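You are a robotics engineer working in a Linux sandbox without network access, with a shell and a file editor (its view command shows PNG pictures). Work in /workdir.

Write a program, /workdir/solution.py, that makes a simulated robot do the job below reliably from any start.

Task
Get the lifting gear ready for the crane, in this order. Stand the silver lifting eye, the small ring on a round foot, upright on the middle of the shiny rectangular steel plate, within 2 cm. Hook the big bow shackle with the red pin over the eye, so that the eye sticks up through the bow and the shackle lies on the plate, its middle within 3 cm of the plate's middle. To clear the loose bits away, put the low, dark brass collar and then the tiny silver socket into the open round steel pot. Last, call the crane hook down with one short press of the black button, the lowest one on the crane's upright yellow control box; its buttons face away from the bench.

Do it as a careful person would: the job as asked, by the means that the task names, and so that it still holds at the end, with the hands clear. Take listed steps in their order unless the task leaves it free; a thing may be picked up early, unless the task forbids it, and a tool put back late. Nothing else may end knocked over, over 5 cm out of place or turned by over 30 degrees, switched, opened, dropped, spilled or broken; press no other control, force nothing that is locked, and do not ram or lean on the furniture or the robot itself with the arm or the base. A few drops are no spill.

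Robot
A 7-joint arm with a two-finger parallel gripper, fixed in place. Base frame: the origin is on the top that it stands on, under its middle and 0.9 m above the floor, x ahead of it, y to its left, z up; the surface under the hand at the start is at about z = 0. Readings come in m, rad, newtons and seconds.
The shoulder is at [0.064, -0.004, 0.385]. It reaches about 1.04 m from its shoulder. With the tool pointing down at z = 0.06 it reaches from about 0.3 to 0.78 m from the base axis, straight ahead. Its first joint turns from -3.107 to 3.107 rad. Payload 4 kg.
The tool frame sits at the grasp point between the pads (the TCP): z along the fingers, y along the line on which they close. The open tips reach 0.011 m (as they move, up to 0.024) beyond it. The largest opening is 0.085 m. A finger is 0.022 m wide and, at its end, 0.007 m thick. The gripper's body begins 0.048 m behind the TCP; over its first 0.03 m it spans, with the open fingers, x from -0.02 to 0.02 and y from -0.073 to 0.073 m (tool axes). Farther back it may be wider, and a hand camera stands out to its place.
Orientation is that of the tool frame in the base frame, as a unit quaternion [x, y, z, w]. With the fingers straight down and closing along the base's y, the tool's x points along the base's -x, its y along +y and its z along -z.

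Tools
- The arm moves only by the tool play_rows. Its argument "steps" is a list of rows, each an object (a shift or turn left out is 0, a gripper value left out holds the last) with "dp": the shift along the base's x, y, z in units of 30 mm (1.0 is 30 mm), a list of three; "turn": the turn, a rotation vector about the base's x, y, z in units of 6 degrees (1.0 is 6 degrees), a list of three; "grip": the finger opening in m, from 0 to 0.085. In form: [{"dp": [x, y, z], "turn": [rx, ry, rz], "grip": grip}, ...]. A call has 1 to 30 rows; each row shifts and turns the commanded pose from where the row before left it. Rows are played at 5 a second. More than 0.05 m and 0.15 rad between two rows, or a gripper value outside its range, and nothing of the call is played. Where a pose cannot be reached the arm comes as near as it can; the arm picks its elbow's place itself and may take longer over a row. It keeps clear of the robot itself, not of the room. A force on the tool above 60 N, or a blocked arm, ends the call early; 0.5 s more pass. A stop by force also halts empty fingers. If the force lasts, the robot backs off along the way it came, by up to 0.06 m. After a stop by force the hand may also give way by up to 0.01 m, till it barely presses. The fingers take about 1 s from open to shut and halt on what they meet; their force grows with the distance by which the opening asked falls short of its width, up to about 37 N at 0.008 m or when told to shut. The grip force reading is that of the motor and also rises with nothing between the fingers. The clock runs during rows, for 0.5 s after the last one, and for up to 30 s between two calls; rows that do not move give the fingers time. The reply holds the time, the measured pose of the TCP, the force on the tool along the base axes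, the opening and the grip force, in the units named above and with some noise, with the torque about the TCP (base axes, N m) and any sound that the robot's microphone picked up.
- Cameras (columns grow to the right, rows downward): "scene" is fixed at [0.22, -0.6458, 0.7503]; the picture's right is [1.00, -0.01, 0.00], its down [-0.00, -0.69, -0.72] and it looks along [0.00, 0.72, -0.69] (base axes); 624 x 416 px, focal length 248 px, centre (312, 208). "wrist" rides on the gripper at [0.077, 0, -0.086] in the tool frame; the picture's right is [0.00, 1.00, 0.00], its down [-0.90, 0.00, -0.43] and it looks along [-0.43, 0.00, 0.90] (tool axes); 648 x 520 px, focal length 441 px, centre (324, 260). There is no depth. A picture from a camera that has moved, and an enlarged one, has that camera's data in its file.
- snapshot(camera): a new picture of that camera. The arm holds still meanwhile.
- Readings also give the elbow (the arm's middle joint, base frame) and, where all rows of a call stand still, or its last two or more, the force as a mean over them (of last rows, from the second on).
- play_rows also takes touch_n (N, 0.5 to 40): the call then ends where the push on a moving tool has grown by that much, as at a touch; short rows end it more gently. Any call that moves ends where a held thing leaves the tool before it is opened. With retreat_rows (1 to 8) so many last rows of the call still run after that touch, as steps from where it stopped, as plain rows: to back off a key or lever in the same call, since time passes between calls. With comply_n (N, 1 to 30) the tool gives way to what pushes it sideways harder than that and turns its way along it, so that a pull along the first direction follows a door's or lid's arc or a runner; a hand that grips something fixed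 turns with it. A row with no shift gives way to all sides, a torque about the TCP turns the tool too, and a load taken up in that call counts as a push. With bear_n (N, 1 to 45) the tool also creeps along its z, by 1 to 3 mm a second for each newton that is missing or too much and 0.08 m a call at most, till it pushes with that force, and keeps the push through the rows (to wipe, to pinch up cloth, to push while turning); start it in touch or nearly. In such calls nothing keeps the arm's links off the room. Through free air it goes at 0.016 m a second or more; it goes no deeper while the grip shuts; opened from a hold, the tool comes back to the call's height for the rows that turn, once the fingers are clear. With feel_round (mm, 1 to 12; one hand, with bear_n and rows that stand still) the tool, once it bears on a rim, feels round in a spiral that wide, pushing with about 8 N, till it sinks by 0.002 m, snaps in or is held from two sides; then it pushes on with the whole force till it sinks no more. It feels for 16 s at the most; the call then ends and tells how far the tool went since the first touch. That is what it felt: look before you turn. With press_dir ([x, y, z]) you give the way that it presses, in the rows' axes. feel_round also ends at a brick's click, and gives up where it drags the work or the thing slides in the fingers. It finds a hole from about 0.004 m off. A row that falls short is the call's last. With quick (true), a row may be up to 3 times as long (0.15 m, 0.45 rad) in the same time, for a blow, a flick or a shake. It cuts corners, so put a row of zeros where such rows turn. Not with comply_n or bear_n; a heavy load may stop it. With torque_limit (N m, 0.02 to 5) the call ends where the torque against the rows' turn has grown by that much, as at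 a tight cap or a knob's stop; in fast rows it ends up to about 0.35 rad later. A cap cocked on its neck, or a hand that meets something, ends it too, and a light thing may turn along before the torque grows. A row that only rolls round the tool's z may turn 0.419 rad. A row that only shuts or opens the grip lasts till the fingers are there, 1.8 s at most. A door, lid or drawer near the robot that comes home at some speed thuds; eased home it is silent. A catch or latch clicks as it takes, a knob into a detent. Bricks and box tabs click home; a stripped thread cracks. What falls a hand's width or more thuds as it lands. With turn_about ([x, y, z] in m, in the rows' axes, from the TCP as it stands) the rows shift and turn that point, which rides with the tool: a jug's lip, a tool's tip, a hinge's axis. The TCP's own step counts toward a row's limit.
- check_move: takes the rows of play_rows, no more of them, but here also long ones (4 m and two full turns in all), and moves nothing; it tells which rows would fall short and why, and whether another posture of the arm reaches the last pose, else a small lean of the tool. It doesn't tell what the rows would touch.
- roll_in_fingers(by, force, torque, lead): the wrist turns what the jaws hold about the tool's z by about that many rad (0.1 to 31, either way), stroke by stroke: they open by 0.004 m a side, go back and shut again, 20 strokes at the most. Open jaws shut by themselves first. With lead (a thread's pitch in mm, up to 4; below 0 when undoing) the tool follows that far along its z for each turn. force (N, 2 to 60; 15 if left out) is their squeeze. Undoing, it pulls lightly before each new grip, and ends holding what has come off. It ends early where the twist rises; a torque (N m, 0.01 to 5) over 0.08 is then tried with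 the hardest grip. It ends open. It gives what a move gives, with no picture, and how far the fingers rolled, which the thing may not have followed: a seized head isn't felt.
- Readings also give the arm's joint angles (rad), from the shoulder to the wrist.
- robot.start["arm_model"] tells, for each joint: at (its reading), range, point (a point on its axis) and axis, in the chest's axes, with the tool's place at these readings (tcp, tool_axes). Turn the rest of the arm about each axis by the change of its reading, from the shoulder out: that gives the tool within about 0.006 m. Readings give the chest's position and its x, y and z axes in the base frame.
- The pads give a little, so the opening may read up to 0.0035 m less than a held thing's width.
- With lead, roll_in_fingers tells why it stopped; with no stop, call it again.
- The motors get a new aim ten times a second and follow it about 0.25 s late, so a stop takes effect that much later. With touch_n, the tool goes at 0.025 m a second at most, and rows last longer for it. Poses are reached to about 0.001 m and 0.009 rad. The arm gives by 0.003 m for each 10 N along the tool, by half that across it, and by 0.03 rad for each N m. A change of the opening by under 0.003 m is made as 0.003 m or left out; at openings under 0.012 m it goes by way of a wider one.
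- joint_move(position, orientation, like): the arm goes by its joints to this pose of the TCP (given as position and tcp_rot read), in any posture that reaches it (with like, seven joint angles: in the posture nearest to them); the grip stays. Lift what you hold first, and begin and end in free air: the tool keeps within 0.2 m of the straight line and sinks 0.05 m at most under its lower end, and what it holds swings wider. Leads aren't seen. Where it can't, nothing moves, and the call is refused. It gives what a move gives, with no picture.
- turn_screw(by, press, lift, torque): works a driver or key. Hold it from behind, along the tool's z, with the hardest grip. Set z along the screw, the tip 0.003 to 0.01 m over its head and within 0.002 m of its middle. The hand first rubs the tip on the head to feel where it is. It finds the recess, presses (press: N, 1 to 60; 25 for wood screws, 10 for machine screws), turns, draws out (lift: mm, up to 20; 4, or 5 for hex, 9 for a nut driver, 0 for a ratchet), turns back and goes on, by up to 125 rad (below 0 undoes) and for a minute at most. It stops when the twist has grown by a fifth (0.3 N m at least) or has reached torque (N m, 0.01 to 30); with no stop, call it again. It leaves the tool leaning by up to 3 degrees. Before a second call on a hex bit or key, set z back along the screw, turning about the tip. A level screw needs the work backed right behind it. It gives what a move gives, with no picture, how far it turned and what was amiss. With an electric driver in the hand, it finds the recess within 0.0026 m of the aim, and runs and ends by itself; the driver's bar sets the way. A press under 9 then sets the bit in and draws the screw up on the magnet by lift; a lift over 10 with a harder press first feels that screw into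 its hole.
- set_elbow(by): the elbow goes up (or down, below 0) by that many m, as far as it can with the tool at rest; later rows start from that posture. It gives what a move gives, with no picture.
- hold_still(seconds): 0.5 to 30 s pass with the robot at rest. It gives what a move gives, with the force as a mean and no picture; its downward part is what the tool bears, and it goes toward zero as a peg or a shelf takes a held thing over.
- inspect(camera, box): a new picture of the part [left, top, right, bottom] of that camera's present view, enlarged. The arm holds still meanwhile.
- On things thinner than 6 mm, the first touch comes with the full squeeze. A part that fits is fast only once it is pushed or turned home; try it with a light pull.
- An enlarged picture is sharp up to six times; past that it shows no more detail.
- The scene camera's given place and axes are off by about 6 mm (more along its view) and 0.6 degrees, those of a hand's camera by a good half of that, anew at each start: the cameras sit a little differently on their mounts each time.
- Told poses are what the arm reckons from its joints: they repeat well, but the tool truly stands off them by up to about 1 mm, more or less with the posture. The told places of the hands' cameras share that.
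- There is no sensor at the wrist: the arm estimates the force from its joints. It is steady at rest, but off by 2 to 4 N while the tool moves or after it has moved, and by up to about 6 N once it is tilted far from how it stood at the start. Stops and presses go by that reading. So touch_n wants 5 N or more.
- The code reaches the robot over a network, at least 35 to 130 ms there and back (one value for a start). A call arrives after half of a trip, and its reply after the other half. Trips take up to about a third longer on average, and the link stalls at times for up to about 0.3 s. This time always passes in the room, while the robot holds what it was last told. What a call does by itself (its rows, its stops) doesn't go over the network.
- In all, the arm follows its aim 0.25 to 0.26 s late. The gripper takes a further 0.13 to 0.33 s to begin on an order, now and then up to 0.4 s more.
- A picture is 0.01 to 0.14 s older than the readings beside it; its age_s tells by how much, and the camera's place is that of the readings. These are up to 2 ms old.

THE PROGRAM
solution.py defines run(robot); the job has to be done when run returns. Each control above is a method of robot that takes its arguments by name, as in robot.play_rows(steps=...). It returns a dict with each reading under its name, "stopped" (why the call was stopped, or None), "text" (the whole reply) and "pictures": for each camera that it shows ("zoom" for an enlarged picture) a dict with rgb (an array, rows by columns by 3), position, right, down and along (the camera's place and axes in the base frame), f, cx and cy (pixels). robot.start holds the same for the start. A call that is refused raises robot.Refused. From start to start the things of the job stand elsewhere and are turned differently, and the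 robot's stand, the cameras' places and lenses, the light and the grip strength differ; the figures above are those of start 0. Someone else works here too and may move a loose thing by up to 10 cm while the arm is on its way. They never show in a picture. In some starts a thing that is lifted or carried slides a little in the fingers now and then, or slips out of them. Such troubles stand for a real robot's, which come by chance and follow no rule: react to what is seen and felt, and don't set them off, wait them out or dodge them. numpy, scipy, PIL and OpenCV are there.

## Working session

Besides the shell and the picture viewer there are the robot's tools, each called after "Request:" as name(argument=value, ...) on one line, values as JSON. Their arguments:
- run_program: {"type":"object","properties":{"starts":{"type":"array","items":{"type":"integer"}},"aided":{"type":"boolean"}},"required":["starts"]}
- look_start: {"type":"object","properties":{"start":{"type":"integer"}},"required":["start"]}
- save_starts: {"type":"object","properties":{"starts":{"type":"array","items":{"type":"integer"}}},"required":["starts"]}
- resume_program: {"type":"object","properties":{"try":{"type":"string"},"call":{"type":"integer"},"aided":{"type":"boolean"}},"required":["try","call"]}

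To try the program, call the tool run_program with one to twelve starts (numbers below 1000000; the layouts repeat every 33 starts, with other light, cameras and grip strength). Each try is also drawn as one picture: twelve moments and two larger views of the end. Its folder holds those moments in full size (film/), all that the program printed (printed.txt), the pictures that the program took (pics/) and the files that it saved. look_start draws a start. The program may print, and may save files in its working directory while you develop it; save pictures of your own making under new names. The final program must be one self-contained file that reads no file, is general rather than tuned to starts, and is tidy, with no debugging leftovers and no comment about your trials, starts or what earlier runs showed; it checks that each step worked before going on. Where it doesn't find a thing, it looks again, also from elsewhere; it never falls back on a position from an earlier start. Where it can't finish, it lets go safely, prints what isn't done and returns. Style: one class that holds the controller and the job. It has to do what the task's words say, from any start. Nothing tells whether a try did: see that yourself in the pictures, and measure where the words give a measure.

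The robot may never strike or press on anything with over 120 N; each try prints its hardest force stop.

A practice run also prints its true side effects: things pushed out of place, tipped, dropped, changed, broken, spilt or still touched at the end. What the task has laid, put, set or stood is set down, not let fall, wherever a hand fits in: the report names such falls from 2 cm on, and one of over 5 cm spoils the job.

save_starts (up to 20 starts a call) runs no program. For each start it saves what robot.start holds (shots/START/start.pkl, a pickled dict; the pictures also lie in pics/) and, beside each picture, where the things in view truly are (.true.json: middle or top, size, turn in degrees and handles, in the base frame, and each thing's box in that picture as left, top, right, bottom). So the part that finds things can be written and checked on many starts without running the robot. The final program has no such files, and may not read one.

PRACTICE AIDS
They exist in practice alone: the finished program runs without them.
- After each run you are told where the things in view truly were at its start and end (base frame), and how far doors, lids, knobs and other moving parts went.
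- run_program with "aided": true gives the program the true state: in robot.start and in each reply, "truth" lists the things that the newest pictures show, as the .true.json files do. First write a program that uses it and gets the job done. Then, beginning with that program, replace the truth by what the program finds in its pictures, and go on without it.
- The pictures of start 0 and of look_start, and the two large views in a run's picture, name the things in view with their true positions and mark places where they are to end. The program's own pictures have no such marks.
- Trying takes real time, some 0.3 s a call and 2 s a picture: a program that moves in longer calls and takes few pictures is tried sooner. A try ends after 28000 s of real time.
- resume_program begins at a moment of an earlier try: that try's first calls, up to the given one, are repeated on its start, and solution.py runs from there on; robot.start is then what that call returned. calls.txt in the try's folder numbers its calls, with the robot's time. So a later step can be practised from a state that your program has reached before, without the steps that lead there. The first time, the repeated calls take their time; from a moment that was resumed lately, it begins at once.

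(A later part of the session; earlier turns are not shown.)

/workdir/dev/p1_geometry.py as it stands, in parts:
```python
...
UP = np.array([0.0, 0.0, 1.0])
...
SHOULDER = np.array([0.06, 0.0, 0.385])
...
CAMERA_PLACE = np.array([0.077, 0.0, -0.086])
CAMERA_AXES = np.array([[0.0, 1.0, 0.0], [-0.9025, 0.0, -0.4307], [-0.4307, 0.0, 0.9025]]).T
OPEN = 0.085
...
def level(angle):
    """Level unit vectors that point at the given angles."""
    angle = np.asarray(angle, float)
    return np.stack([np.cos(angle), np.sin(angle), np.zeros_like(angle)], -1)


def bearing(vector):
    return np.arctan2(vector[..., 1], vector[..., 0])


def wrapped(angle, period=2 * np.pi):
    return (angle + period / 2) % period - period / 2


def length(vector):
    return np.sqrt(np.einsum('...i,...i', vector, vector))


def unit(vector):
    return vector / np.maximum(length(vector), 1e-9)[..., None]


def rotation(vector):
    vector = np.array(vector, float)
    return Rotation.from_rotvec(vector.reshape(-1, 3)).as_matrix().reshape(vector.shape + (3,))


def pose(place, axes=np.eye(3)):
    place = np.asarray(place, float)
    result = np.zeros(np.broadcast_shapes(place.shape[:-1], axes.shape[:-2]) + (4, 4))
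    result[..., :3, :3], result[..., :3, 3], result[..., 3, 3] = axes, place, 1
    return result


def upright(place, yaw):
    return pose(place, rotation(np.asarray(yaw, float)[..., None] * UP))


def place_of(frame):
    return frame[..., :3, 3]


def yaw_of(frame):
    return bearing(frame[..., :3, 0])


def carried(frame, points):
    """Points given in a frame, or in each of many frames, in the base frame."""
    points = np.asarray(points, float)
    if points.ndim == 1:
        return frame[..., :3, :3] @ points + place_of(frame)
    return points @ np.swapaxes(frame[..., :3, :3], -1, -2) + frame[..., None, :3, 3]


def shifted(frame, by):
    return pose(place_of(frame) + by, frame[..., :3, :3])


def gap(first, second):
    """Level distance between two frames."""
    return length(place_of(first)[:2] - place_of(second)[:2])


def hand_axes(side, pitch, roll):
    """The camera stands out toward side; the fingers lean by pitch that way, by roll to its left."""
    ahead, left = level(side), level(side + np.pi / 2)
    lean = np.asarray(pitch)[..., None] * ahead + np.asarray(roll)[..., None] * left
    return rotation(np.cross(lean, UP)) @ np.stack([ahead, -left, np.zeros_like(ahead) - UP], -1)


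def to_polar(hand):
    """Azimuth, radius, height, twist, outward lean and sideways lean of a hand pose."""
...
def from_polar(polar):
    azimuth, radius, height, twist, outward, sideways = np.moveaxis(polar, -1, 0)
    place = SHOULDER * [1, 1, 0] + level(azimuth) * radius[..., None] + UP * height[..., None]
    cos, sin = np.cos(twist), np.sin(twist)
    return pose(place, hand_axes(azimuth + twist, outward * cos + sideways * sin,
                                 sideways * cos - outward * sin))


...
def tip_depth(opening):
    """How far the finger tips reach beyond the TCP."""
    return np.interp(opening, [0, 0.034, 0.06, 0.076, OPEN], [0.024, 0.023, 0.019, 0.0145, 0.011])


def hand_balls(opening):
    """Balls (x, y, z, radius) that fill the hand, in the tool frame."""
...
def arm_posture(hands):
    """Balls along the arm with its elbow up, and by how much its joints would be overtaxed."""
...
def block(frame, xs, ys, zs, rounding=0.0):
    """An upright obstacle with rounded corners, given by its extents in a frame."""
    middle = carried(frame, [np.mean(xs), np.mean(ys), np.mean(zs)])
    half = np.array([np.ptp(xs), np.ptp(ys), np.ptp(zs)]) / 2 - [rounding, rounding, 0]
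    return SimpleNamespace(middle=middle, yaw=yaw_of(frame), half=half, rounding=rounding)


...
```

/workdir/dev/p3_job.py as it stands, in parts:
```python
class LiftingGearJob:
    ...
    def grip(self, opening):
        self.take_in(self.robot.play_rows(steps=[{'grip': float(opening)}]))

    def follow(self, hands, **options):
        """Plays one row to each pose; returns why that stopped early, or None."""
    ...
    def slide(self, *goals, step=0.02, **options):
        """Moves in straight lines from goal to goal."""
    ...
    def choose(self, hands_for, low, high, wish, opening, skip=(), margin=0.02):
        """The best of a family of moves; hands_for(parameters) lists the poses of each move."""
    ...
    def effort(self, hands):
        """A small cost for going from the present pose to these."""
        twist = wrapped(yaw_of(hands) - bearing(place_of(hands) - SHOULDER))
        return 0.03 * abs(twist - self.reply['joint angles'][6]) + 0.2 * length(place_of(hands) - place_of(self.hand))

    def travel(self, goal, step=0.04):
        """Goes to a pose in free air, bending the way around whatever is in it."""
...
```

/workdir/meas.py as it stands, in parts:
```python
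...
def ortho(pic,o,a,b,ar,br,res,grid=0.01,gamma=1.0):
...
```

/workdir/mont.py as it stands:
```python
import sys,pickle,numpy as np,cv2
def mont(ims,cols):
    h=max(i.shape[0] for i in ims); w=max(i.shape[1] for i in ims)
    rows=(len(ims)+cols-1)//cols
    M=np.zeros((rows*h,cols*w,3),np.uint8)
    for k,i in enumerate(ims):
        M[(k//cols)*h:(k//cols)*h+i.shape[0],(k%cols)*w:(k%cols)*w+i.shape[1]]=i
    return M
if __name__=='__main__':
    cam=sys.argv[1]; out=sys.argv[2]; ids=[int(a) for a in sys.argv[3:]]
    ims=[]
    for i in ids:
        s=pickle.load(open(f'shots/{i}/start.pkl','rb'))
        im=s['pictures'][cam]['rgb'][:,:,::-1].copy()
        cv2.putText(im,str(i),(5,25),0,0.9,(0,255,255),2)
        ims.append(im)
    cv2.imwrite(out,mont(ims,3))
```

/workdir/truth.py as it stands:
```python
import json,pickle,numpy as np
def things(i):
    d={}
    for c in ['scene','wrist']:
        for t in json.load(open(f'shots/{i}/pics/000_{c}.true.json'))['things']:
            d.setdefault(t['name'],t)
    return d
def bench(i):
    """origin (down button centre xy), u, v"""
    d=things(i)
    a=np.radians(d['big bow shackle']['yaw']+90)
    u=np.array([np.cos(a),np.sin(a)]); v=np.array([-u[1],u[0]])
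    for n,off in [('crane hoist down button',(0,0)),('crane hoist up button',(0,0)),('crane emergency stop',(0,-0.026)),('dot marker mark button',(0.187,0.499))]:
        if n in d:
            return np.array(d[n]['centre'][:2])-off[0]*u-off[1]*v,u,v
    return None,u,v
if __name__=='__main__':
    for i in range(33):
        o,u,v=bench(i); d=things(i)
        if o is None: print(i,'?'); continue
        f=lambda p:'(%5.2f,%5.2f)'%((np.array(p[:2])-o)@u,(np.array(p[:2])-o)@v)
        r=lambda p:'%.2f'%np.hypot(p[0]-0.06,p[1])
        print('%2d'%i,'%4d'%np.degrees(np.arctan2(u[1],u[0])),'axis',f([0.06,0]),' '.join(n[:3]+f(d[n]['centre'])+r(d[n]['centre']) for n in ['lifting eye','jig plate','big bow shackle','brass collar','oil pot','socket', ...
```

```bash
cd /workdir/dev && cat > p2_models.py <<'E'


# ---------------------------------------------------------------- the things of the job

def skin(rings):
    """Triangles, in metres, that join successive closed rings of points given in millimetres."""
    rings = np.array(rings, float) / 1000
    lower, upper = rings[:-1], rings[1:]
    lower_next, upper_next = np.roll(lower, -1, 1), np.roll(upper, -1, 1)
    triangles = np.concatenate([np.stack([lower, lower_next, upper_next], -2),
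                                np.stack([lower, upper_next, upper], -2)]).reshape(-1, 3, 3)
    normals = np.cross(triangles[:, 1] - triangles[:, 0], triangles[:, 2] - triangles[:, 0])
    return triangles[length(normals) > 1e-12]


def turned(profile, frame=np.eye(4), sides=24):
    """A body of revolution about a frame's z, from its profile of (radius, height)."""
    circle = level(np.arange(sides) * 2 * np.pi / sides)
    return carried(frame, skin([radius * circle + height * UP for radius, height in profile]))


def bar(path, radius, sides=8):
    """A round bar bent along a level path of (x, y)."""
    path = np.column_stack([path, np.zeros(len(path))])
    left = np.cross(UP, unit(np.gradient(path, axis=0)))
    angles = (np.arange(sides)[:, None] + 0.5) * 2 * np.pi / sides
    return skin([middle + radius * (np.cos(angles) * side + np.sin(angles) * UP)
                 for middle, side in zip(path, left)])


def slab(xs, ys, zs):
    corners = np.array([(xs[0], ys[0], 0), (xs[1], ys[0], 0), (xs[1], ys[1], 0), (xs[0], ys[1], 0)])
    middle = np.zeros((4, 3)) + corners.mean(0)
    return skin([middle + zs[0] * UP, corners + zs[0] * UP, corners + zs[1] * UP, middle + zs[1] * UP])


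def on_edge(place):
    """A frame whose z lies along -y."""
    return pose(place, rotation([np.pi / 2, 0, 0]))


def shackle_mesh():
    half = [(-52, 24), (-30, 26), (-10, 29), (6, 34), (22, 37), (34, 33), (43, 24), (50, 13)]
    bow = bar([(x, -y) for x, y in half] + [(53, 0)] + half[::-1], 9)
    ears = [turned([(0, y - 9.7), (16, y - 9.7), (16, y + 9.7), (0, y + 9.7)], on_edge([-0.063, 0, 0]), 12)
            for y in (-24.3, 24.3)]
    pin = turned([(9, -15), (9, 15)], on_edge([-0.063, 0, 0]), 12)
    return carried(pose([0, 0, 0.0125], rotation([0, 0.055, 0])), np.concatenate([bow, pin] + ears))


def eye_mesh():
    angles = np.linspace(0, 2 * np.pi, 17)
    ring = turned(np.column_stack([18.5 + 6.5 * np.cos(angles), 6.5 * np.sin(angles)])[::2], on_edge([0, 0, 0.037]), 20)
    return np.concatenate([turned([(0, 0), (20, 0), (20, 10), (0, 10)]), ring])


def thing(mesh, rounding, period, width=0.0):
    """period: the turn after which it looks the same; width: the opening that holds it."""
    corners = mesh.reshape(-1, 3)
    directions = unit(np.array(np.meshgrid(*[[-1.0, 0.01, 1.0]] * 3)).reshape(3, -1).T)
    hull = corners[np.unique((corners @ directions.T).argmax(0))]
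    bulk = (*zip(corners.min(0), corners.max(0)), rounding)
    return SimpleNamespace(mesh=mesh, hull=hull, bulk=bulk, period=period, width=width)


THINGS = {
    'plate': thing(slab((-100, 100), (-70, 70), (0, 20)), 0, np.pi),
    'eye': thing(eye_mesh(), 0.019, np.pi, 0.013),
    'shackle': thing(shackle_mesh(), 0.02, 2 * np.pi, 0.076),
    'pot': thing(turned([(0, 0), (35, 0), (45, 65), (49.5, 65), (49.5, 80), (47, 80), (47, 65), (42, 65),
                         (32, 3), (0, 3)]), 0.049, 0),
    'collar': thing(turned([(8, 0), (18, 0), (18, 20), (8, 20), (8, 0)]), 0.017, 0, 0.034),
    'socket': thing(turned([(7, 0), (9, 0), (9, 28), (7, 28), (7, 0)]), 0.008, 0, 0.018),
}
PLATE_TOP = 0.02

# The crane, in the frame of its control box: x along the bench's edge, y onto the bench.
CRANE = {
    'box': ((-0.036, 0.036), (0.005, 0.066), (0.095, 0.375), 0.01),
    'post': ((-0.02, 0.02), (0.06, 0.087), (-0.1, 0.32)),
    'button': ((-0.015, 0.015), (-0.007, 0.01), (0.145, 0.175)),
    'other button': ((-0.017, 0.017), (-0.008, 0.01), (0.213, 0.247)),
    'stop': ((-0.024, 0.024), (-0.04, 0.01), (0.286, 0.334)),
    'cable': ((-0.03, 0.03), (-0.5, 0.05), (0.34, 0.9)),
    'hook': ((-0.26, 0.0), (0.01, 0.12), (0.7, 1.5)),
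}
BUTTON = np.array([0.0, -0.006, 0.16])
E
cat > p4_steps.py <<'E'

    # ------------------------------------------------------------ looking

    def view(self, spot, distance, sight=-UP, skip=(), weight=4):
        """Brings the hand's camera to look at a spot, as nearly along sight as is safe."""
        ray = CAMERA_AXES @ unit(np.array([0, -0.1, 1]))

        def hands_for(parameters):
            axes = hand_axes(*parameters.T[:3])
            return pose(spot - (axes @ (CAMERA_PLACE + parameters[:, 3:] * ray)[..., None])[..., 0], axes)[:, None]

        def wish(parameters, hands):
            return (weight * (1 - hands[:, 0, :3, :3] @ ray @ sight) + abs(parameters[:, 3] / distance - 1)
                    + 0.2 * (parameters[:, 1:3] ** 2).sum(-1) + self.effort(hands[:, 0]))

        hands, possible = self.choose(hands_for, [-4, -1.1, -1.1, 0.8 * distance], [4, 1.1, 1.1, 1.3 * distance],
                                      wish, self.opening, skip, margin=0.04)
        return possible and not self.travel(hands[0])

    # ------------------------------------------------------------ taking and setting down

    def plan_grasp(self, name):
        """The pose to look from, the poses on the way in and the grasp itself."""
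        frame, width = self.things[name], THINGS[name].width
        opening = min(OPEN, width + 0.026)
        if name == 'shackle':
            spot, point = carried(frame, [-0.02, 0, 0.0165]), np.zeros(3)
            sides, play = [yaw_of(frame)], (0.02, 0.3, 0.06)
        elif name == 'eye':
            spot, point = carried(frame, [0, 0, 0.05]), np.array([0, 0, 0.002])
            sides, play = yaw_of(frame) + np.array([0, np.pi]), (0.02, 0.6, 0.04)
        else:
            spot = carried(frame, [0, 0, THINGS[name].bulk[2][1] - 0.005])
            point, sides, play = np.array([0, 0, tip_depth(width) - 0.004]), [0], (4, 0.7, 0.04)

        def hands_for(parameters):
            side = np.array(sides)[(parameters[:, 3] * len(sides)).astype(int)] + parameters[:, 0]
            axes = hand_axes(side, parameters[:, 1], parameters[:, 2])
            grasp = pose(spot - axes @ point, axes)
            back = -axes[..., 2] * 0.3 + 0.7 * UP
            return np.stack([shifted(grasp, back * rise) for rise in (0.095, 0.05, 0)], 1)

        def wish(parameters, hands):
            lean = 30 if name == 'shackle' else 2
            aside = 0 if len(sides) == 1 and name != 'shackle' else 100 * parameters[:, 0] ** 2
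            return lean * parameters[:, 1] ** 2 + 100 * parameters[:, 2] ** 2 + aside + self.effort(hands[:, 0])

        hands, possible = self.choose(hands_for, [*-np.array(play), 0], [*play, 0.999], wish, opening, [name])
        return hands, opening, possible

    def pick(self, name):
        """Takes a thing up; returns its pose in the hand, or None."""
        for _ in range(4):
            planned_for = self.things[name]
            hands, opening, possible = self.plan_grasp(name)
            self.note('grasp plan', name, possible, hands[-1])
            if not possible:
                return None
            self.grip(OPEN)
            self.travel(hands[0])
            if not self.see(name, 'hover'):
                self.seek(name)
            elif gap(planned_for, self.things[name]) < 0.012:
                break
        else:
            return None
        frame = self.things[name]
        turn = wrapped(yaw_of(frame) - yaw_of(planned_for), THINGS[name].period) if THINGS[name].period else 0
        over, near, grasp = upright(place_of(frame), turn) @ pose(-place_of(planned_for)) @ hands
        self.grip(opening)
        if name == 'shackle':
            aside = -0.008 * frame[:3, 0]
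            self.slide(shifted(near, aside))
            stopped = self.slide(shifted(grasp, aside), grasp, touch_n=10)
        else:
            self.slide(near)
            stopped = self.slide(grasp, touch_n=10)
        self.grip(0)
        self.note('gripped', name, stopped, grasp)
        if abs(self.opening - THINGS[name].width) > 0.005:
            self.grip(opening)
            self.slide(over)
            return None
        held = np.linalg.inv(self.hand) @ frame
        del self.things[name]
        self.load = np.column_stack([carried(held, THINGS[name].hull), np.full(len(THINGS[name].hull), 0.002)])
        if self.slide(near, over, step=0.012) or not self.holds(name):
            return None
        return held

    def holds(self, name):
        return abs(self.opening - THINGS[name].width) < 0.006

    def let_go(self, opening, *way_out):
        self.grip(opening)
        self.load = np.zeros((0, 4))
        self.slide(*way_out)

    def lower(self, goal, weight=0.0, beyond=0.006):
        """Lowers the load toward a pose till it rests; returns how far above that pose it did."""
        self.slide(shifted(goal, 0.012 * UP), step=0.008, touch_n=7 + weight)
        if not self.reply['stopped']:
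            self.slide(shifted(goal, -beyond * UP), step=0.002, touch_n=7 + weight)
        return self.hand[2, 3] - goal[2, 3]

    def plan_setting(self, held, goals, play, skip, rise, opening, spot=np.zeros(3)):
        """Poses over and at one of the goals for the load, which may be turned and leant a little."""
        def hands_for(parameters):
            goal = goals[(parameters[:, 3] * len(goals)).astype(int)]
            there = goal @ pose(spot, rotation(parameters[:, :3])) @ pose(-spot) @ np.linalg.inv(held)
            return np.stack([shifted(there, height * UP) for height in (rise, rise / 2, 0)], 1)

        def wish(parameters, hands):
            return 60 * (parameters[:, :2] ** 2).sum(-1) + 3 * parameters[:, 2] ** 2 + self.effort(hands[:, 0])

        return self.choose(hands_for, [*-np.array(play), 0], [*play, 0.999], wish, opening, skip)

    # ------------------------------------------------------------ the steps of the job

    def stand_eye(self):
        self.look_at('plate')
        held = self.pick('eye')
        if held is None:
            return
        for _ in range(3):
            plate = self.things['plate']
            goals = plate @ upright([0, 0, PLATE_TOP], [0, np.pi])
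            hands, possible = self.plan_setting(held, goals, (0.1, 0.1, 0.2), ['plate'], 0.07, 0.04)
            self.note('eye plan', possible, hands[-1])
            if self.travel(hands[0], 0.03) or not self.holds('eye'):
                return
            self.see('plate', 'holding')
            if gap(plate, self.things['plate']) < 0.008:
                break
        self.note('lowered', self.lower(hands[-1]))
        self.things['eye'] = self.hand @ held
        self.let_go(0.045, hands[0])

    def hook_shackle(self):
        self.look_at('eye')
        held = self.pick('shackle')
        if held is None:
            return
        self.see('shackle', 'inhand'); self.things.pop('shackle', None)
        spot = np.array([0.013, 0, 0])
        for _ in range(3):
            eye, plate = self.things['eye'], self.things['plate']
            goals = upright(place_of(eye), yaw_of(plate) + np.array([0, np.pi])) @ pose(-spot)
            hands, possible = self.plan_setting(held, goals, (0.06, 0.2, 0.25), ['plate', 'eye'], 0.095, OPEN, spot)
            self.note('shackle plan', possible, hands[-1])
            self.slide(shifted(self.hand, (hands[0][2, 3] - self.hand[2, 3]) * UP), step=0.012)
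            if self.travel(hands[0], 0.02) or not self.holds('shackle'):
                return
            self.see('eye', 'holding')
            if gap(eye, self.things['eye']) < 0.003:
                break
        self.slide(shifted(hands[-1], 0.06 * UP), step=0.01)
        self.see('eye', 'holding2')
        self.note('lowered', self.lower(hands[-1], weight=8))
        self.see('eye', 'holding3')
        self.things['shackle'] = self.hand @ held
        self.let_go(OPEN, hands[0])

    def plan_release(self, name, held):
        """Poses on the way into the pot, ending where the load is as low as the hand can bring it."""
        middle, opening = place_of(self.things['pot']), self.opening + 0.006
        balls = np.vstack([hand_balls(opening), self.load])
        centre = carried(held, [0, 0, THINGS[name].bulk[2][1] / 2])

        def hands_for(parameters):
            axes = hand_axes(*parameters.T[:3])
            there = pose(middle + parameters[:, 3:] - axes @ centre, axes)
            back = -axes[..., 2]
            return np.stack([shifted(there, back * out + UP * up)
                             for out, up in ((0.06, 0.06), (0.06, 0), (0.03, 0), (0.012, 0), (0, 0))], 1)

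        def wish(parameters, hands):
            points = carried(hands, balls[:, :3]) - middle
            section = np.stack([length(points[..., :2]) - 0.033, points[..., 2]], -1)
            wall = np.array([0.013, 0.078])
            nearest = np.clip(section @ wall / (wall @ wall), 0, 1)[..., None] * wall
            room = (length(section - nearest) - 0.003 - balls[:, 3]).min((1, 2))
            fall = points[:, -1, -len(self.load):, 2].min(-1) - 0.005
            cost = 3000 * np.maximum(0.002 - room, 0) + 150 * abs(fall) + 0.5 * (parameters[:, 1:3] ** 2).sum(-1)
            if name == 'socket' and 'collar' in self.things:
                apart = length(middle[:2] + parameters[:, 3:5] - place_of(self.things['collar'])[:2])
                cost = cost + 80 * np.maximum(0.03 - apart, 0)
            return cost + self.effort(hands[:, 0])

        return self.choose(hands_for, [-4, -0.7, -0.7, -0.02, -0.02, 0.015], [4, 0.7, 0.7, 0.02, 0.02, 0.06],
                           wish, opening, ['pot', 'collar', 'socket'])

    def put_in_pot(self, name):
        self.look_at('pot')
        held = self.pick(name)
        if held is None:
            return
        for _ in range(3):
            pot = self.things['pot']
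            hands, possible = self.plan_release(name, held)
            self.note('release plan', possible, hands[-1], np.round(place_of(hands[-1] @ held) - place_of(pot), 3))
            if self.travel(hands[0], 0.03) or not self.holds(name):
                return
            self.see('pot', 'holding')
            if gap(pot, self.things['pot']) < 0.008:
                break
        hands = shifted(hands, place_of(self.things['pot']) - place_of(pot))
        self.slide(hands[1], step=0.012)
        stopped = self.slide(hands[-1], step=0.005, touch_n=6)
        self.note('in pot', stopped, hands[-1])
        self.things[name] = self.hand @ held
        self.let_go(self.opening + 0.006, hands[1], hands[0])

    def plan_press(self):
        inward, spot = self.box[:3, 1], carried(self.box, BUTTON)

        def hands_for(parameters):
            axes = hand_axes(*parameters.T)
            corner = np.clip(3 * inward @ axes, -1, 1) * [0.009, 0.005, 0] + [0, 0, 0.0225]
            touching = pose(spot - (axes @ corner[..., None])[..., 0], axes)
            return np.stack([shifted(touching, -inward * out - axes[..., 2] * back)
                             for out, back in ((0.04, 0.05), (0.01, 0), (-0.003, 0))], 1)

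        def wish(parameters, hands):
            return -3 * hands[:, 0, :3, 2] @ inward + 0.3 * hands[:, 0, :3, 0] @ inward

        side = bearing(-inward)
        return self.choose(hands_for, [side - 2, -1.3, -1.3], [side + 2, 1.3, 1.3], wish, 0, ['button', 'box'])

    def call_hook(self):
        self.grip(0)
        hands, possible = self.plan_press()
        self.note('press plan', possible, hands[-1], np.round(hands[-1][:3, 2] @ self.box[:3, :3], 2))
        before = self.hand
        self.travel(hands[0])
        self.see_button()
        self.slide(hands[1], step=0.012)
        inward = self.box[:3, 1]
        push = [shifted(self.hand, inward * depth) for depth in (0.005, 0.01, 0.015, 0.02, 0.005, -0.01)]
        self.follow(np.array(push), touch_n=15, retreat_rows=2)
        self.note('pressed', self.reply.get('heard'), self.reply['stopped'])
        self.slide(hands[0])
        self.after_press(before)

    def run(self):
        self.find_box()
        self.survey()
        for name, step in (('eye', self.stand_eye), ('shackle', self.hook_shackle),
                           ('collar', lambda: self.put_in_pot('collar')), ('socket', lambda: self.put_in_pot('socket'))):
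            for _ in range(3):
                step()
                if len(self.load):
                    self.note('LOST', name)
                    self.load = np.zeros((0, 4))
                    self.grip(OPEN)
                    self.robot.hold_still(seconds=1)
                    self.seek(name)
                self.look_at(name)
                if self.done(name):
                    break
        self.call_hook()
E
cat > aid.py <<'E'


import pickle, time
NAMES = {'plate': 'jig plate', 'eye': 'lifting eye', 'shackle': 'big bow shackle', 'pot': 'oil pot', 'collar': 'brass collar', 'socket': 'socket'}
def proj(pic, P):
    d = np.array(P) - pic['position']; z = d @ pic['along']
    return np.stack([pic['cx'] + pic['f'] * (d @ pic['right']) / z, pic['cy'] + pic['f'] * (d @ pic['down']) / z], -1)
class Aided(LiftingGearJob):
    def __init__(s, robot):
        s.truth = {}; s.log = []; s.lastnote = {}
        super().__init__(robot)
    def take_in(s, r):
        super().take_in(r); s.tr(r)
        if r.get('heard'): print('   heard', r['heard'], r['time'])
        return r
    def tr(s, r):
        for t in r.get('truth') or []:
            o = s.truth.get(t['name'])
            if o and not len(s.load) and s.opening > 0.03 and np.linalg.norm(np.array(o['centre']) - t['centre']) > 0.015:
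                print('   MOVED', r.get('time'), t['name'], o['centre'], t['centre'], t.get('yaw'), t.get('tilt'))
            s.truth[t['name']] = t
    def note(s, *a):
        out = []
        for x in a:
            if isinstance(x, np.ndarray) and x.shape == (4, 4):
                err = length(place_of(x) - place_of(s.hand)); ang = Rotation.from_matrix(x[:3, :3] @ s.hand[:3, :3].T).magnitude()
                if a[0] == 'travel' and err < 0.003 and ang < 0.03 and not a[1] and a[2] < 3: return
                pl = to_polar(x); out.append('r%.2f z%.3f tw%.0f lean%.0f,%.0f off %.1fmm %.1fdeg' % (pl[1], pl[2], *np.degrees(pl[3:]), err * 1000, np.degrees(ang)))
            elif isinstance(x, float): out.append('%.4f' % x)
            else: out.append(str(x)[:70])
        print('%.0f' % s.reply['time'], *out, 'op', s.opening, 'Fz', s.reply['force'][2], 'q', np.round(s.reply['joint angles'], 1).tolist() if a[0] == 'travel' else '')
    def shot(s, tag, cam='wrist', box=None):
        r = s.robot.snapshot(camera=cam) if box is None else s.robot.inspect(camera=cam, box=[int(b) for b in box])
        s.tr(r); pic = list(r['pictures'].values())[0]
        s.log.append(dict(tag=tag, cam=cam, pic=pic, hand=s.hand, opening=s.opening, truth=r.get('truth'), known=dict(s.truth), box=s.box, time=s.reply['time']))
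        return pic, {t['name'] for t in r.get('truth') or []}
    def true_pose(s, name):
        t = s.truth[NAMES[name]]
        h = {'plate': 0.01, 'eye': 0.031, 'shackle': 0.014, 'pot': 0.04, 'collar': 0.01, 'socket': 0.014}[name]
        return upright(np.array(t['centre']) - h * UP, np.radians(t['yaw']))
    def zoom(s, tag, pic, name):
        c = np.array(s.truth[NAMES[name]]['centre']); q = proj(pic, c); d = (c - pic['position']) @ pic['along']
        w = max(54, (np.ptp(THINGS[name].mesh.reshape(-1, 3), axis=0).max() * 0.8 + 0.01) * pic['f'] / d)
        if w < 200:
            q = np.clip(q, [w * 1.246, w], [648 - w * 1.246, 520 - w])
            s.shot(tag + '_z_' + name, box=[q[0] - w * 1.246, q[1] - w, q[0] + w * 1.246, q[1] + w])
    def see(s, name, tag):
        pic, seen = s.shot(tag + '_' + name)
        if tag.startswith(('hold', 'inhand')):
            for n in ('eye', 'shackle', 'collar', 'socket'):
                if n not in s.things and NAMES[n] in seen:
                    t = s.truth[NAMES[n]]; print('    in hand', n, np.round((np.array(t['centre']) - place_of(s.hand)) @ s.hand[:3, :3] * 1000), 'tilt', t['tilt'], 'op', s.opening, 'gf', s.reply['grasp_force'])
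        if NAMES[name] not in seen: return False
        s.things[name] = s.true_pose(name)
        if tag != 'inhand': s.zoom(tag, pic, name)
        return True
    def seek(s, name):
        s.survey([name])
    def look_at(s, name):
        if name not in s.things: s.seek(name)
        s.view(place_of(s.things[name]) + 0.02 * UP, 0.33 if name == 'plate' else 0.27)
        if not s.see(name, 'look'): s.seek(name)
    def done(s, name):
        t = s.truth[NAMES[name]]; c = np.array(t['centre']); ref = np.array(s.truth[NAMES['plate' if name in ('eye', 'shackle') else 'pot']]['centre'])
        print('  == ', name, np.round((c - ref) * 1000), 'tilt', t['tilt'], 'yaw', t['yaw'])
        if name == 'shackle':
            print('  ==  eye in bow', np.round((np.array(s.truth['lifting eye']['centre']) - c) @ s.true_pose(name)[:3, :3] * 1000), s.truth['lifting eye']['tilt'])
        return length(c[:2] - ref[:2]) < 0.032
    def find_box(s):
        T = s.truth
        if 'big bow shackle' not in T: s.shot('scene', 'scene')
        a = np.radians(T['big bow shackle']['yaw'] + 90); u = level(a); v = level(a + np.pi / 2)
        for n, off in [('crane hoist down button', (0, 0)), ('crane hoist up button', (0, 0)), ('crane emergency stop', (0, -0.026)), ('dot marker mark button', (0.187, 0.499))]:
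            if n in T:
                o = np.array(T[n]['centre']) - off[0] * u - off[1] * v; o[2] = 0; break
        else:
            o = np.array(ORIGINS[tuple(np.round(s.robot.start['position'][:2], 2))] + [0.0])
        s.box = upright(o, a)
        sc = s.robot.start['pictures']['scene']; c = o + 0.03 * v + 0.2 * UP
        d = (c - sc['position']) @ sc['along']; w = 0.22 * sc['f'] / d; q = proj(sc, c)
        s.shot('box', 'scene', [max(0, q[0] - w * 1.5), max(0, q[1] - w), min(624, q[0] + w * 1.5), min(416, q[1] + w)])
    def clutter(s):
        if s.box is None: return []
        return [block(s.box, (0.14, 0.4), (0.44, 0.77), (0, 0.068)), block(s.box, (0.2, 0.34), (0.52, 0.76), (0, 0.4)), block(s.box, (-0.03, 0.05), (0.73, 0.81), (0, 0.07))]
    def survey(s, names=None):
        a = yaw_of(s.box)
        spots = [SHOULDER * [1, 1, 0] + r * level(a + np.radians(d)) for r, d in ((0.42, -32), (0.42, 0), (0.42, 25), (0.7, 3), (0.72, -17))]
        for k, spot in enumerate(spots):
            s.view(spot, 0.45)
            pic, seen = s.shot('survey%d' % k)
            for n in NAMES:
                if NAMES[n] in seen:
                    s.things[n] = s.true_pose(n)
                    if names is None and n in ('socket', 'eye', 'collar'): s.zoom('survey%d' % k, pic, n)
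            if names and all(NAMES[n] in seen for n in names): break
    def see_button(s):
        s.shot('button')
    def after_press(s, before):
        s.travel(before)
        s.view(carried(s.box, [-0.25, 0.4, 0]), 0.3)
        for k in range(3):
            s.take_in(s.robot.hold_still(seconds=4)); s.shot('end', 'scene'); print(s.truth.get('crane hook'))
ORIGINS = {}
def run(robot):
    job = Aided(robot); t = time.process_time()
    try:
        job.run()
    finally:
        print('cpu', round(time.process_time() - t), 'time', job.reply['time'])
        pickle.dump(job.log, open('log.pkl', 'wb'))
E
cat p1_geometry.py p2_models.py p3_job.py p4_steps.py aid.py > ../solution.py && cd .. && python - <<'E'
import pickle,numpy as np,solution as S
from scipy.spatial.transform import Rotation
for i in (0,1,6,11,14,20,32):
    s=pickle.load(open(f'shots/{i}/start.pkl','rb'))
    h=S.pose(s['position'],Rotation.from_quat(s['tcp_rot']).as_matrix())
    pl=S.to_polar(h); print(i,np.round(s['position'],2),np.round(pl,2),s['joint angles'],abs(S.from_polar(pl)-h).max().round(5),np.round(S.arm_posture(h)[0][0],2),np.round(s['elbow'],2))
import truth
for i in (6,14,20): print(i,{k:(t['centre'],t.get('yaw')) for k,t in truth.things(i).items()})
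E
```

```text
0 [0.38 0.34 0.35] [0.81 0.46 0.35 2.33 0.   0.  ] [0.716, 0.424, -0.133, 1.511, 0.058, 1.21, 2.285] 0.0 [0.18 0.12 0.77] [0.19 0.11 0.77]
1 [ 0.54 -0.08  0.3 ] [-0.16  0.48  0.3  -2.98  0.   -0.  ] [0.396, 0.635, 0.927, 1.564, -0.531, 1.213, -2.513] 0.0 [ 0.26 -0.03  0.75] [0.3  0.09 0.72]
6 [ 0.24 -0.39  0.36] [-1.15  0.43  0.36 -1.99  0.    0.  ] [-1.098, 0.335, 0.072, 1.607, -0.026, 1.199, -1.967] 0.0 [ 0.12 -0.13  0.78] [ 0.12 -0.13  0.78]
11 [0.49 0.22 0.36] [0.48 0.49 0.36 2.66 0.   0.  ] [0.127, 0.529, -0.574, 1.405, 0.29, 1.292, 2.423] 0.0 [0.23 0.09 0.76] [0.27 0.02 0.75]
14 [0.43 0.17 0.31] [ 0.44  0.4   0.31  2.7   0.   -0.  ] [-0.061, 0.421, -0.691, 1.773, 0.304, 1.056, 2.403] 0.0 [0.18 0.06 0.78] [ 0.23 -0.02  0.77]
20 [ 0.5  -0.12  0.37] [-0.26  0.46  0.37 -2.89  0.    0.  ] [0.246, 0.438, 0.763, 1.525, -0.309, 1.299, -2.592] 0.0 [ 0.21 -0.04  0.78] [0.24 0.04 0.76]
32 [0.13 0.46 0.33] [1.42 0.47 0.33 1.73 0.   0.  ] [1.339, 0.442, -0.108, 1.532, 0.051, 1.173, 1.684] 0.0 [0.09 0.18 0.77] [0.11 0.17 0.77]
6 {'lifting eye': ([0.456, -0.227, 0.031], -23.0), 'jig plate': ([0.327, -0.342, 0.01], 3.0), 'big bow shackle': ([0.355, -0.067, 0.014], -135.0), 'brass collar': ([0.569, -0.293, 0.01], 53.0), 'oil pot': ([0.553, -0.652, 0.04], 147.0), 'socket': ([0.151, -0.293, 0.014], 26.0)}
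14 {'lifting eye': ([0.284, 0.566, 0.031], 135.0), 'jig plate': ([0.37, 0.33, 0.01], 142.0), 'big bow shackle': ([0.058, 0.348, 0.014], -45.0), 'brass collar': ([0.557, 0.674, 0.01], -57.0), 'oil pot': ([0.701, 0.592, 0.04], -5.0), 'socket': ([0.491, 0.619, 0.014], -139.0)}
20 {'lifting eye': ([0.4, 0.32, 0.031], -49.0), 'jig plate': ([0.385, 0.12, 0.01], -7.0), 'big bow shackle': ([0.098, 0.272, 0.014], -90.0), 'brass collar': ([0.789, 0.173, 0.01], 93.0), 'oil pot': ([0.636, -0.035, 0.04], 99.0), 'socket': ([0.552, 0.104, 0.014], 140.0)}
```

Request:
run_program(starts=[11], aided=true)

```text
start 11: the program ran to its end; ended at 196 s after 131 calls; force stops 0; side effects: none; picture: runs/009_start11/film.png
truly, at the start (base frame, m): lifting eye middle [0.381, 0.452, 0.031], turned 4.0 degrees; jig plate middle [0.504, 0.252, 0.01], turned -114.0 degrees; big bow shackle middle [0.261, 0.129, 0.014], turned -45.0 degrees; brass collar middle [0.344, 0.289, 0.01], turned -71.0 degrees; oil pot middle [0.638, 0.526, 0.04], turned -164.0 degrees; socket middle [0.558, 0.124, 0.014], turned 82.0 degrees; crane emergency stop middle [0.762, 0.098, 0.31], slid to 0.0 (shut 0.0, open 0.012)
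truly, at the end (base frame, m): lifting eye middle [0.504, 0.252, 0.051], turned -114.0 degrees; jig plate middle [0.504, 0.252, 0.01], turned -114.0 degrees; big bow shackle middle [0.5, 0.243, 0.035], turned 66.0 degrees; brass collar middle [0.644, 0.531, 0.016], turned -139.0 degrees; oil pot middle [0.638, 0.526, 0.04], turned -164.0 degrees; socket middle [0.632, 0.55, 0.038], turned 45.0 degrees; micrometer middle [0.31, 0.513, 0.008], turned 42.0 degrees; wire brush middle [-0.035, 0.46, 0.02], turned 45.0 degrees
truly, parts that move: crane emergency stop slides from 0 (shut) to 12 (open) mm: 0 at the start, 0 to 0 on the way, 0 at the end; crane hoist down button slides from 0 (shut) to 5 (open) mm: -0 at the start, -0 to -0 on the way, -0 at the end; crane hoist up button slides from 0 (shut) to 5 (open) mm: -0 at the start, -0 to -0 on the way, -0 at the end; dot marker mark button slides from 0 (shut) to 5 (open) mm: -0 at the start, -0 to -0 on the way, -0 at the end; dot marker power switch turns from 0 (shut) to 90 (open) degrees: 0 at the start, 0 to 0 on the way, 0 at the end; main bench gauge drawer slides from 0 (shut) to 400 (open) mm: 0 at the start, 0 to 0 on the way, 0 at the end; main bench drill drawer slides from 0 (shut) to 400 (open) mm: 0 at the start, 0 to 0 on the way, 0 at the end; dot marker stylus slides from 0 (shut) to 58 (open) mm: 0 at the start, 0 to 0 on the way, 0 at the end
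21 grasp plan eye True r0.55 z0.052 tw129 lean-0,0 off 317.2mm 126.4deg op 0.0851 Fz -0.9 q 
34 gripped eye None r0.55 z0.052 tw129 lean-0,0 off 0.2mm 0.3deg op 0.0128 Fz -0.3 q 
37 eye plan True r0.51 z0.072 tw37 lean-0,0 off 246.8mm 117.7deg op 0.0128 Fz -3.5 q 
    in hand eye [-0.  1. 21.] tilt 0 op 0.0128 gf 44.0
47 lowered 0.0003 op 0.0128 Fz -2.6 q 
  ==  eye [ 0.  0. 41.] tilt 0 yaw -114.0
54 grasp plan shackle True r0.24 z0.017 tw-82 lean-2,1 off 315.5mm 114.8deg op 0.0451 Fz -1.2 q 
67 gripped shackle None r0.24 z0.017 tw-82 lean-2,1 off 0.5mm 0.2deg op 0.0768 Fz 0.4 q 
    in hand shackle [22. -0.  0.] tilt 12 op 0.0762 gf 38.6
70 shackle plan True r0.48 z0.037 tw38 lean1,-2 off 265.2mm 110.7deg op 0.0762 Fz -12.6 q 
    in hand shackle [21.  0.  0.] tilt 14 op 0.0762 gf 37.8
    in hand shackle [21. -1. -0.] tilt 13 op 0.0762 gf 37.8
85 lowered 0.0015 op 0.0755 Fz -12.7 q 
    in hand shackle [23.  0.  3.] tilt 3 op 0.0755 gf 37.1
  ==  shackle [-4. -9. 25.] tilt 3 yaw 66.0
  ==  eye in bow [10.  0. 16.] 0
94 grasp plan collar True r0.41 z0.034 tw54 lean-0,-0 off 381.7mm 22.0deg op 0.0851 Fz -0.9 q 
106 gripped collar None r0.41 z0.034 tw54 lean-0,-0 off 0.9mm 0.4deg op 0.0314 Fz 0.1 q 
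108 release plan True r0.78 z0.066 tw-4 lean15,0 off 381.3mm 63.5deg [0.004 0.008 0.033] op 0.0314 Fz -1.6 q 
    in hand collar [-0. -0. 24.] tilt 16 op 0.0314 gf 43.5
117 in pot None r0.78 z0.066 tw-4 lean15,0 off 0.9mm 0.3deg op 0.0314 Fz -0.6 q 
  ==  collar [  6.   5. -24.] tilt 0 yaw -139.0
123 grasp plan socket True r0.51 z0.042 tw-35 lean0,-0 off 406.2mm 66.5deg op 0.0378 Fz 0.2 q 
136 gripped socket None r0.51 z0.042 tw-35 lean0,-0 off 0.6mm 0.2deg op 0.0189 Fz -0.2 q 
139 release plan True r0.78 z0.066 tw-145 lean14,16 off 416.5mm 82.8deg [-0.008  0.017  0.026] op 0.0189 Fz -1.3 q 
    in hand socket [ 0.  0. 29.] tilt 21 op 0.0189 gf 44.1
150 in pot None r0.78 z0.066 tw-145 lean14,16 off 3.5mm 0.2deg op 0.0166 Fz 3.8 q 
  ==  socket [-6. 24. -2.] tilt 21 yaw 45.0
159 press plan True r0.70 z0.164 tw-24 lean25,70 off 479.7mm 74.8deg [ 0.81  0.52 -0.27] op 0.0 Fz -1.2 q 
   heard click 169.5
170 pressed click None op 0.0 Fz -0.9 q 
None
None
None
cpu 8 time 195.5
```

View /workdir/runs/009_start11/film.png

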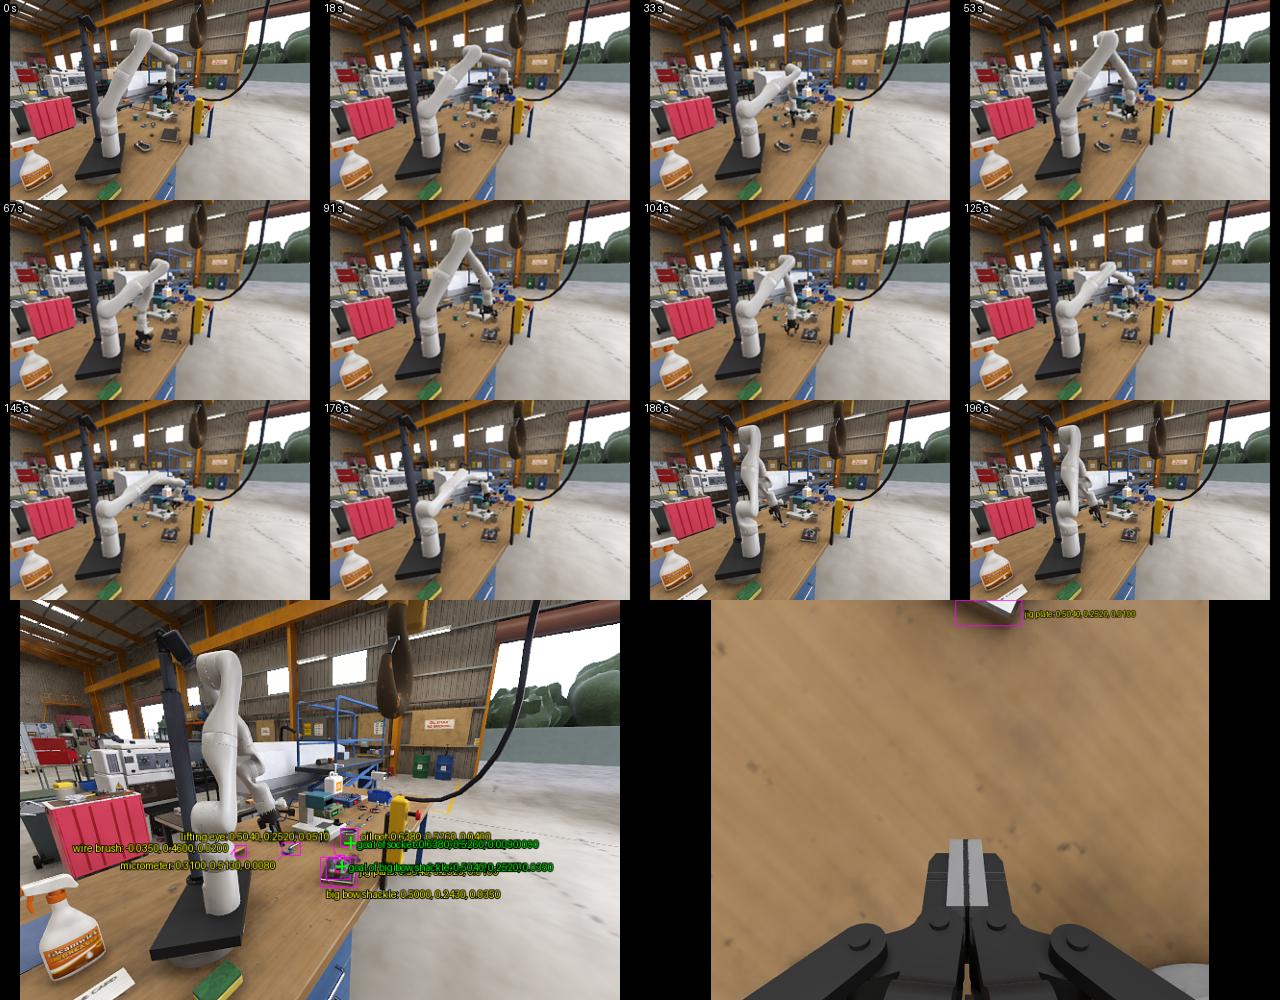

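```bash
cd /workdir && python - <<'E'
import pickle,cv2,numpy as np
from meas import *
L=pickle.load(open('runs/009_start11/log.pkl','rb'))
s=pickle.load(open('shots/11/start.pkl','rb'))
B=L[-1]['box']; o=B[:3,3]+0.064*B[:3,1]
ims=[ortho(p,o,B[:3,0],[0,0,-1],(-0.35,0.1),(-1.1,-0.3),0.002,grid=0.05) for p in [s['pictures']['scene']]+[l['pic'] for l in L if l['tag']=='end']]
cv2.imwrite('view/m.png',mont(ims,4))
print([ (l['time'],l['truth'] and [t for t in l['truth'] if 'hook' in t['name']]) for l in L if l['tag']=='end'])
E
```

```text
[(186.2, []), (190.9, []), (195.5, [])]
```

View /workdir/view/m.png

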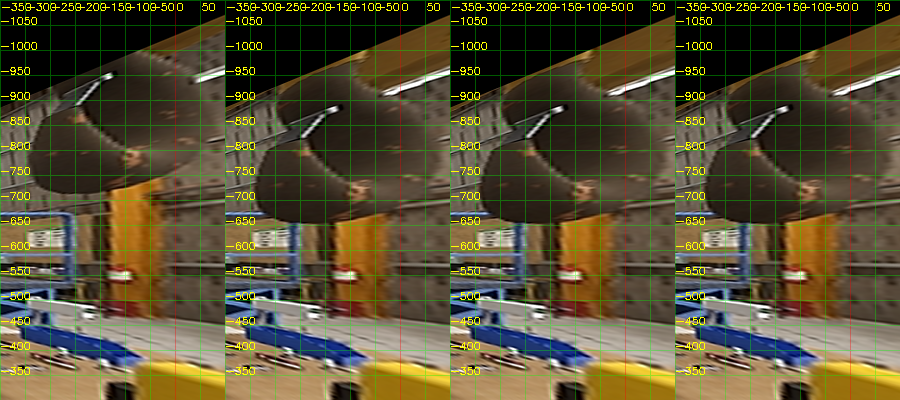

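```bash
cd /workdir/dev && python - <<'E'
s=open('aid.py').read()
s=s.replace("import pickle, time\n","import pickle, time, builtins\nNOTES = open('notes.txt', 'w')\ndef print(*a):\n    builtins.print(*a, file=NOTES, flush=True)\n")
s=s.replace("""        for k in range(3):
            s.take_in(s.robot.hold_still(seconds=4)); s.shot('end', 'scene'); print(s.truth.get('crane hook'))
""","").replace("        s.view(carried(s.box, [-0.25, 0.4, 0]), 0.3)\n","")
open('aid.py','w').write(s)
s=open('p2_models.py').read()
s=s.replace("(32, 3), (0, 3)]","(32, 6), (0, 6)]")
open('p2_models.py','w').write(s)
s=open('p4_steps.py').read()
s=s.replace("min(-1) - 0.005","min(-1) - 0.008")
open('p4_steps.py','w').write(s)
E
cat p1_geometry.py p2_models.py p3_job.py p4_steps.py aid.py > ../solution.py
```

```text
(no output)
```

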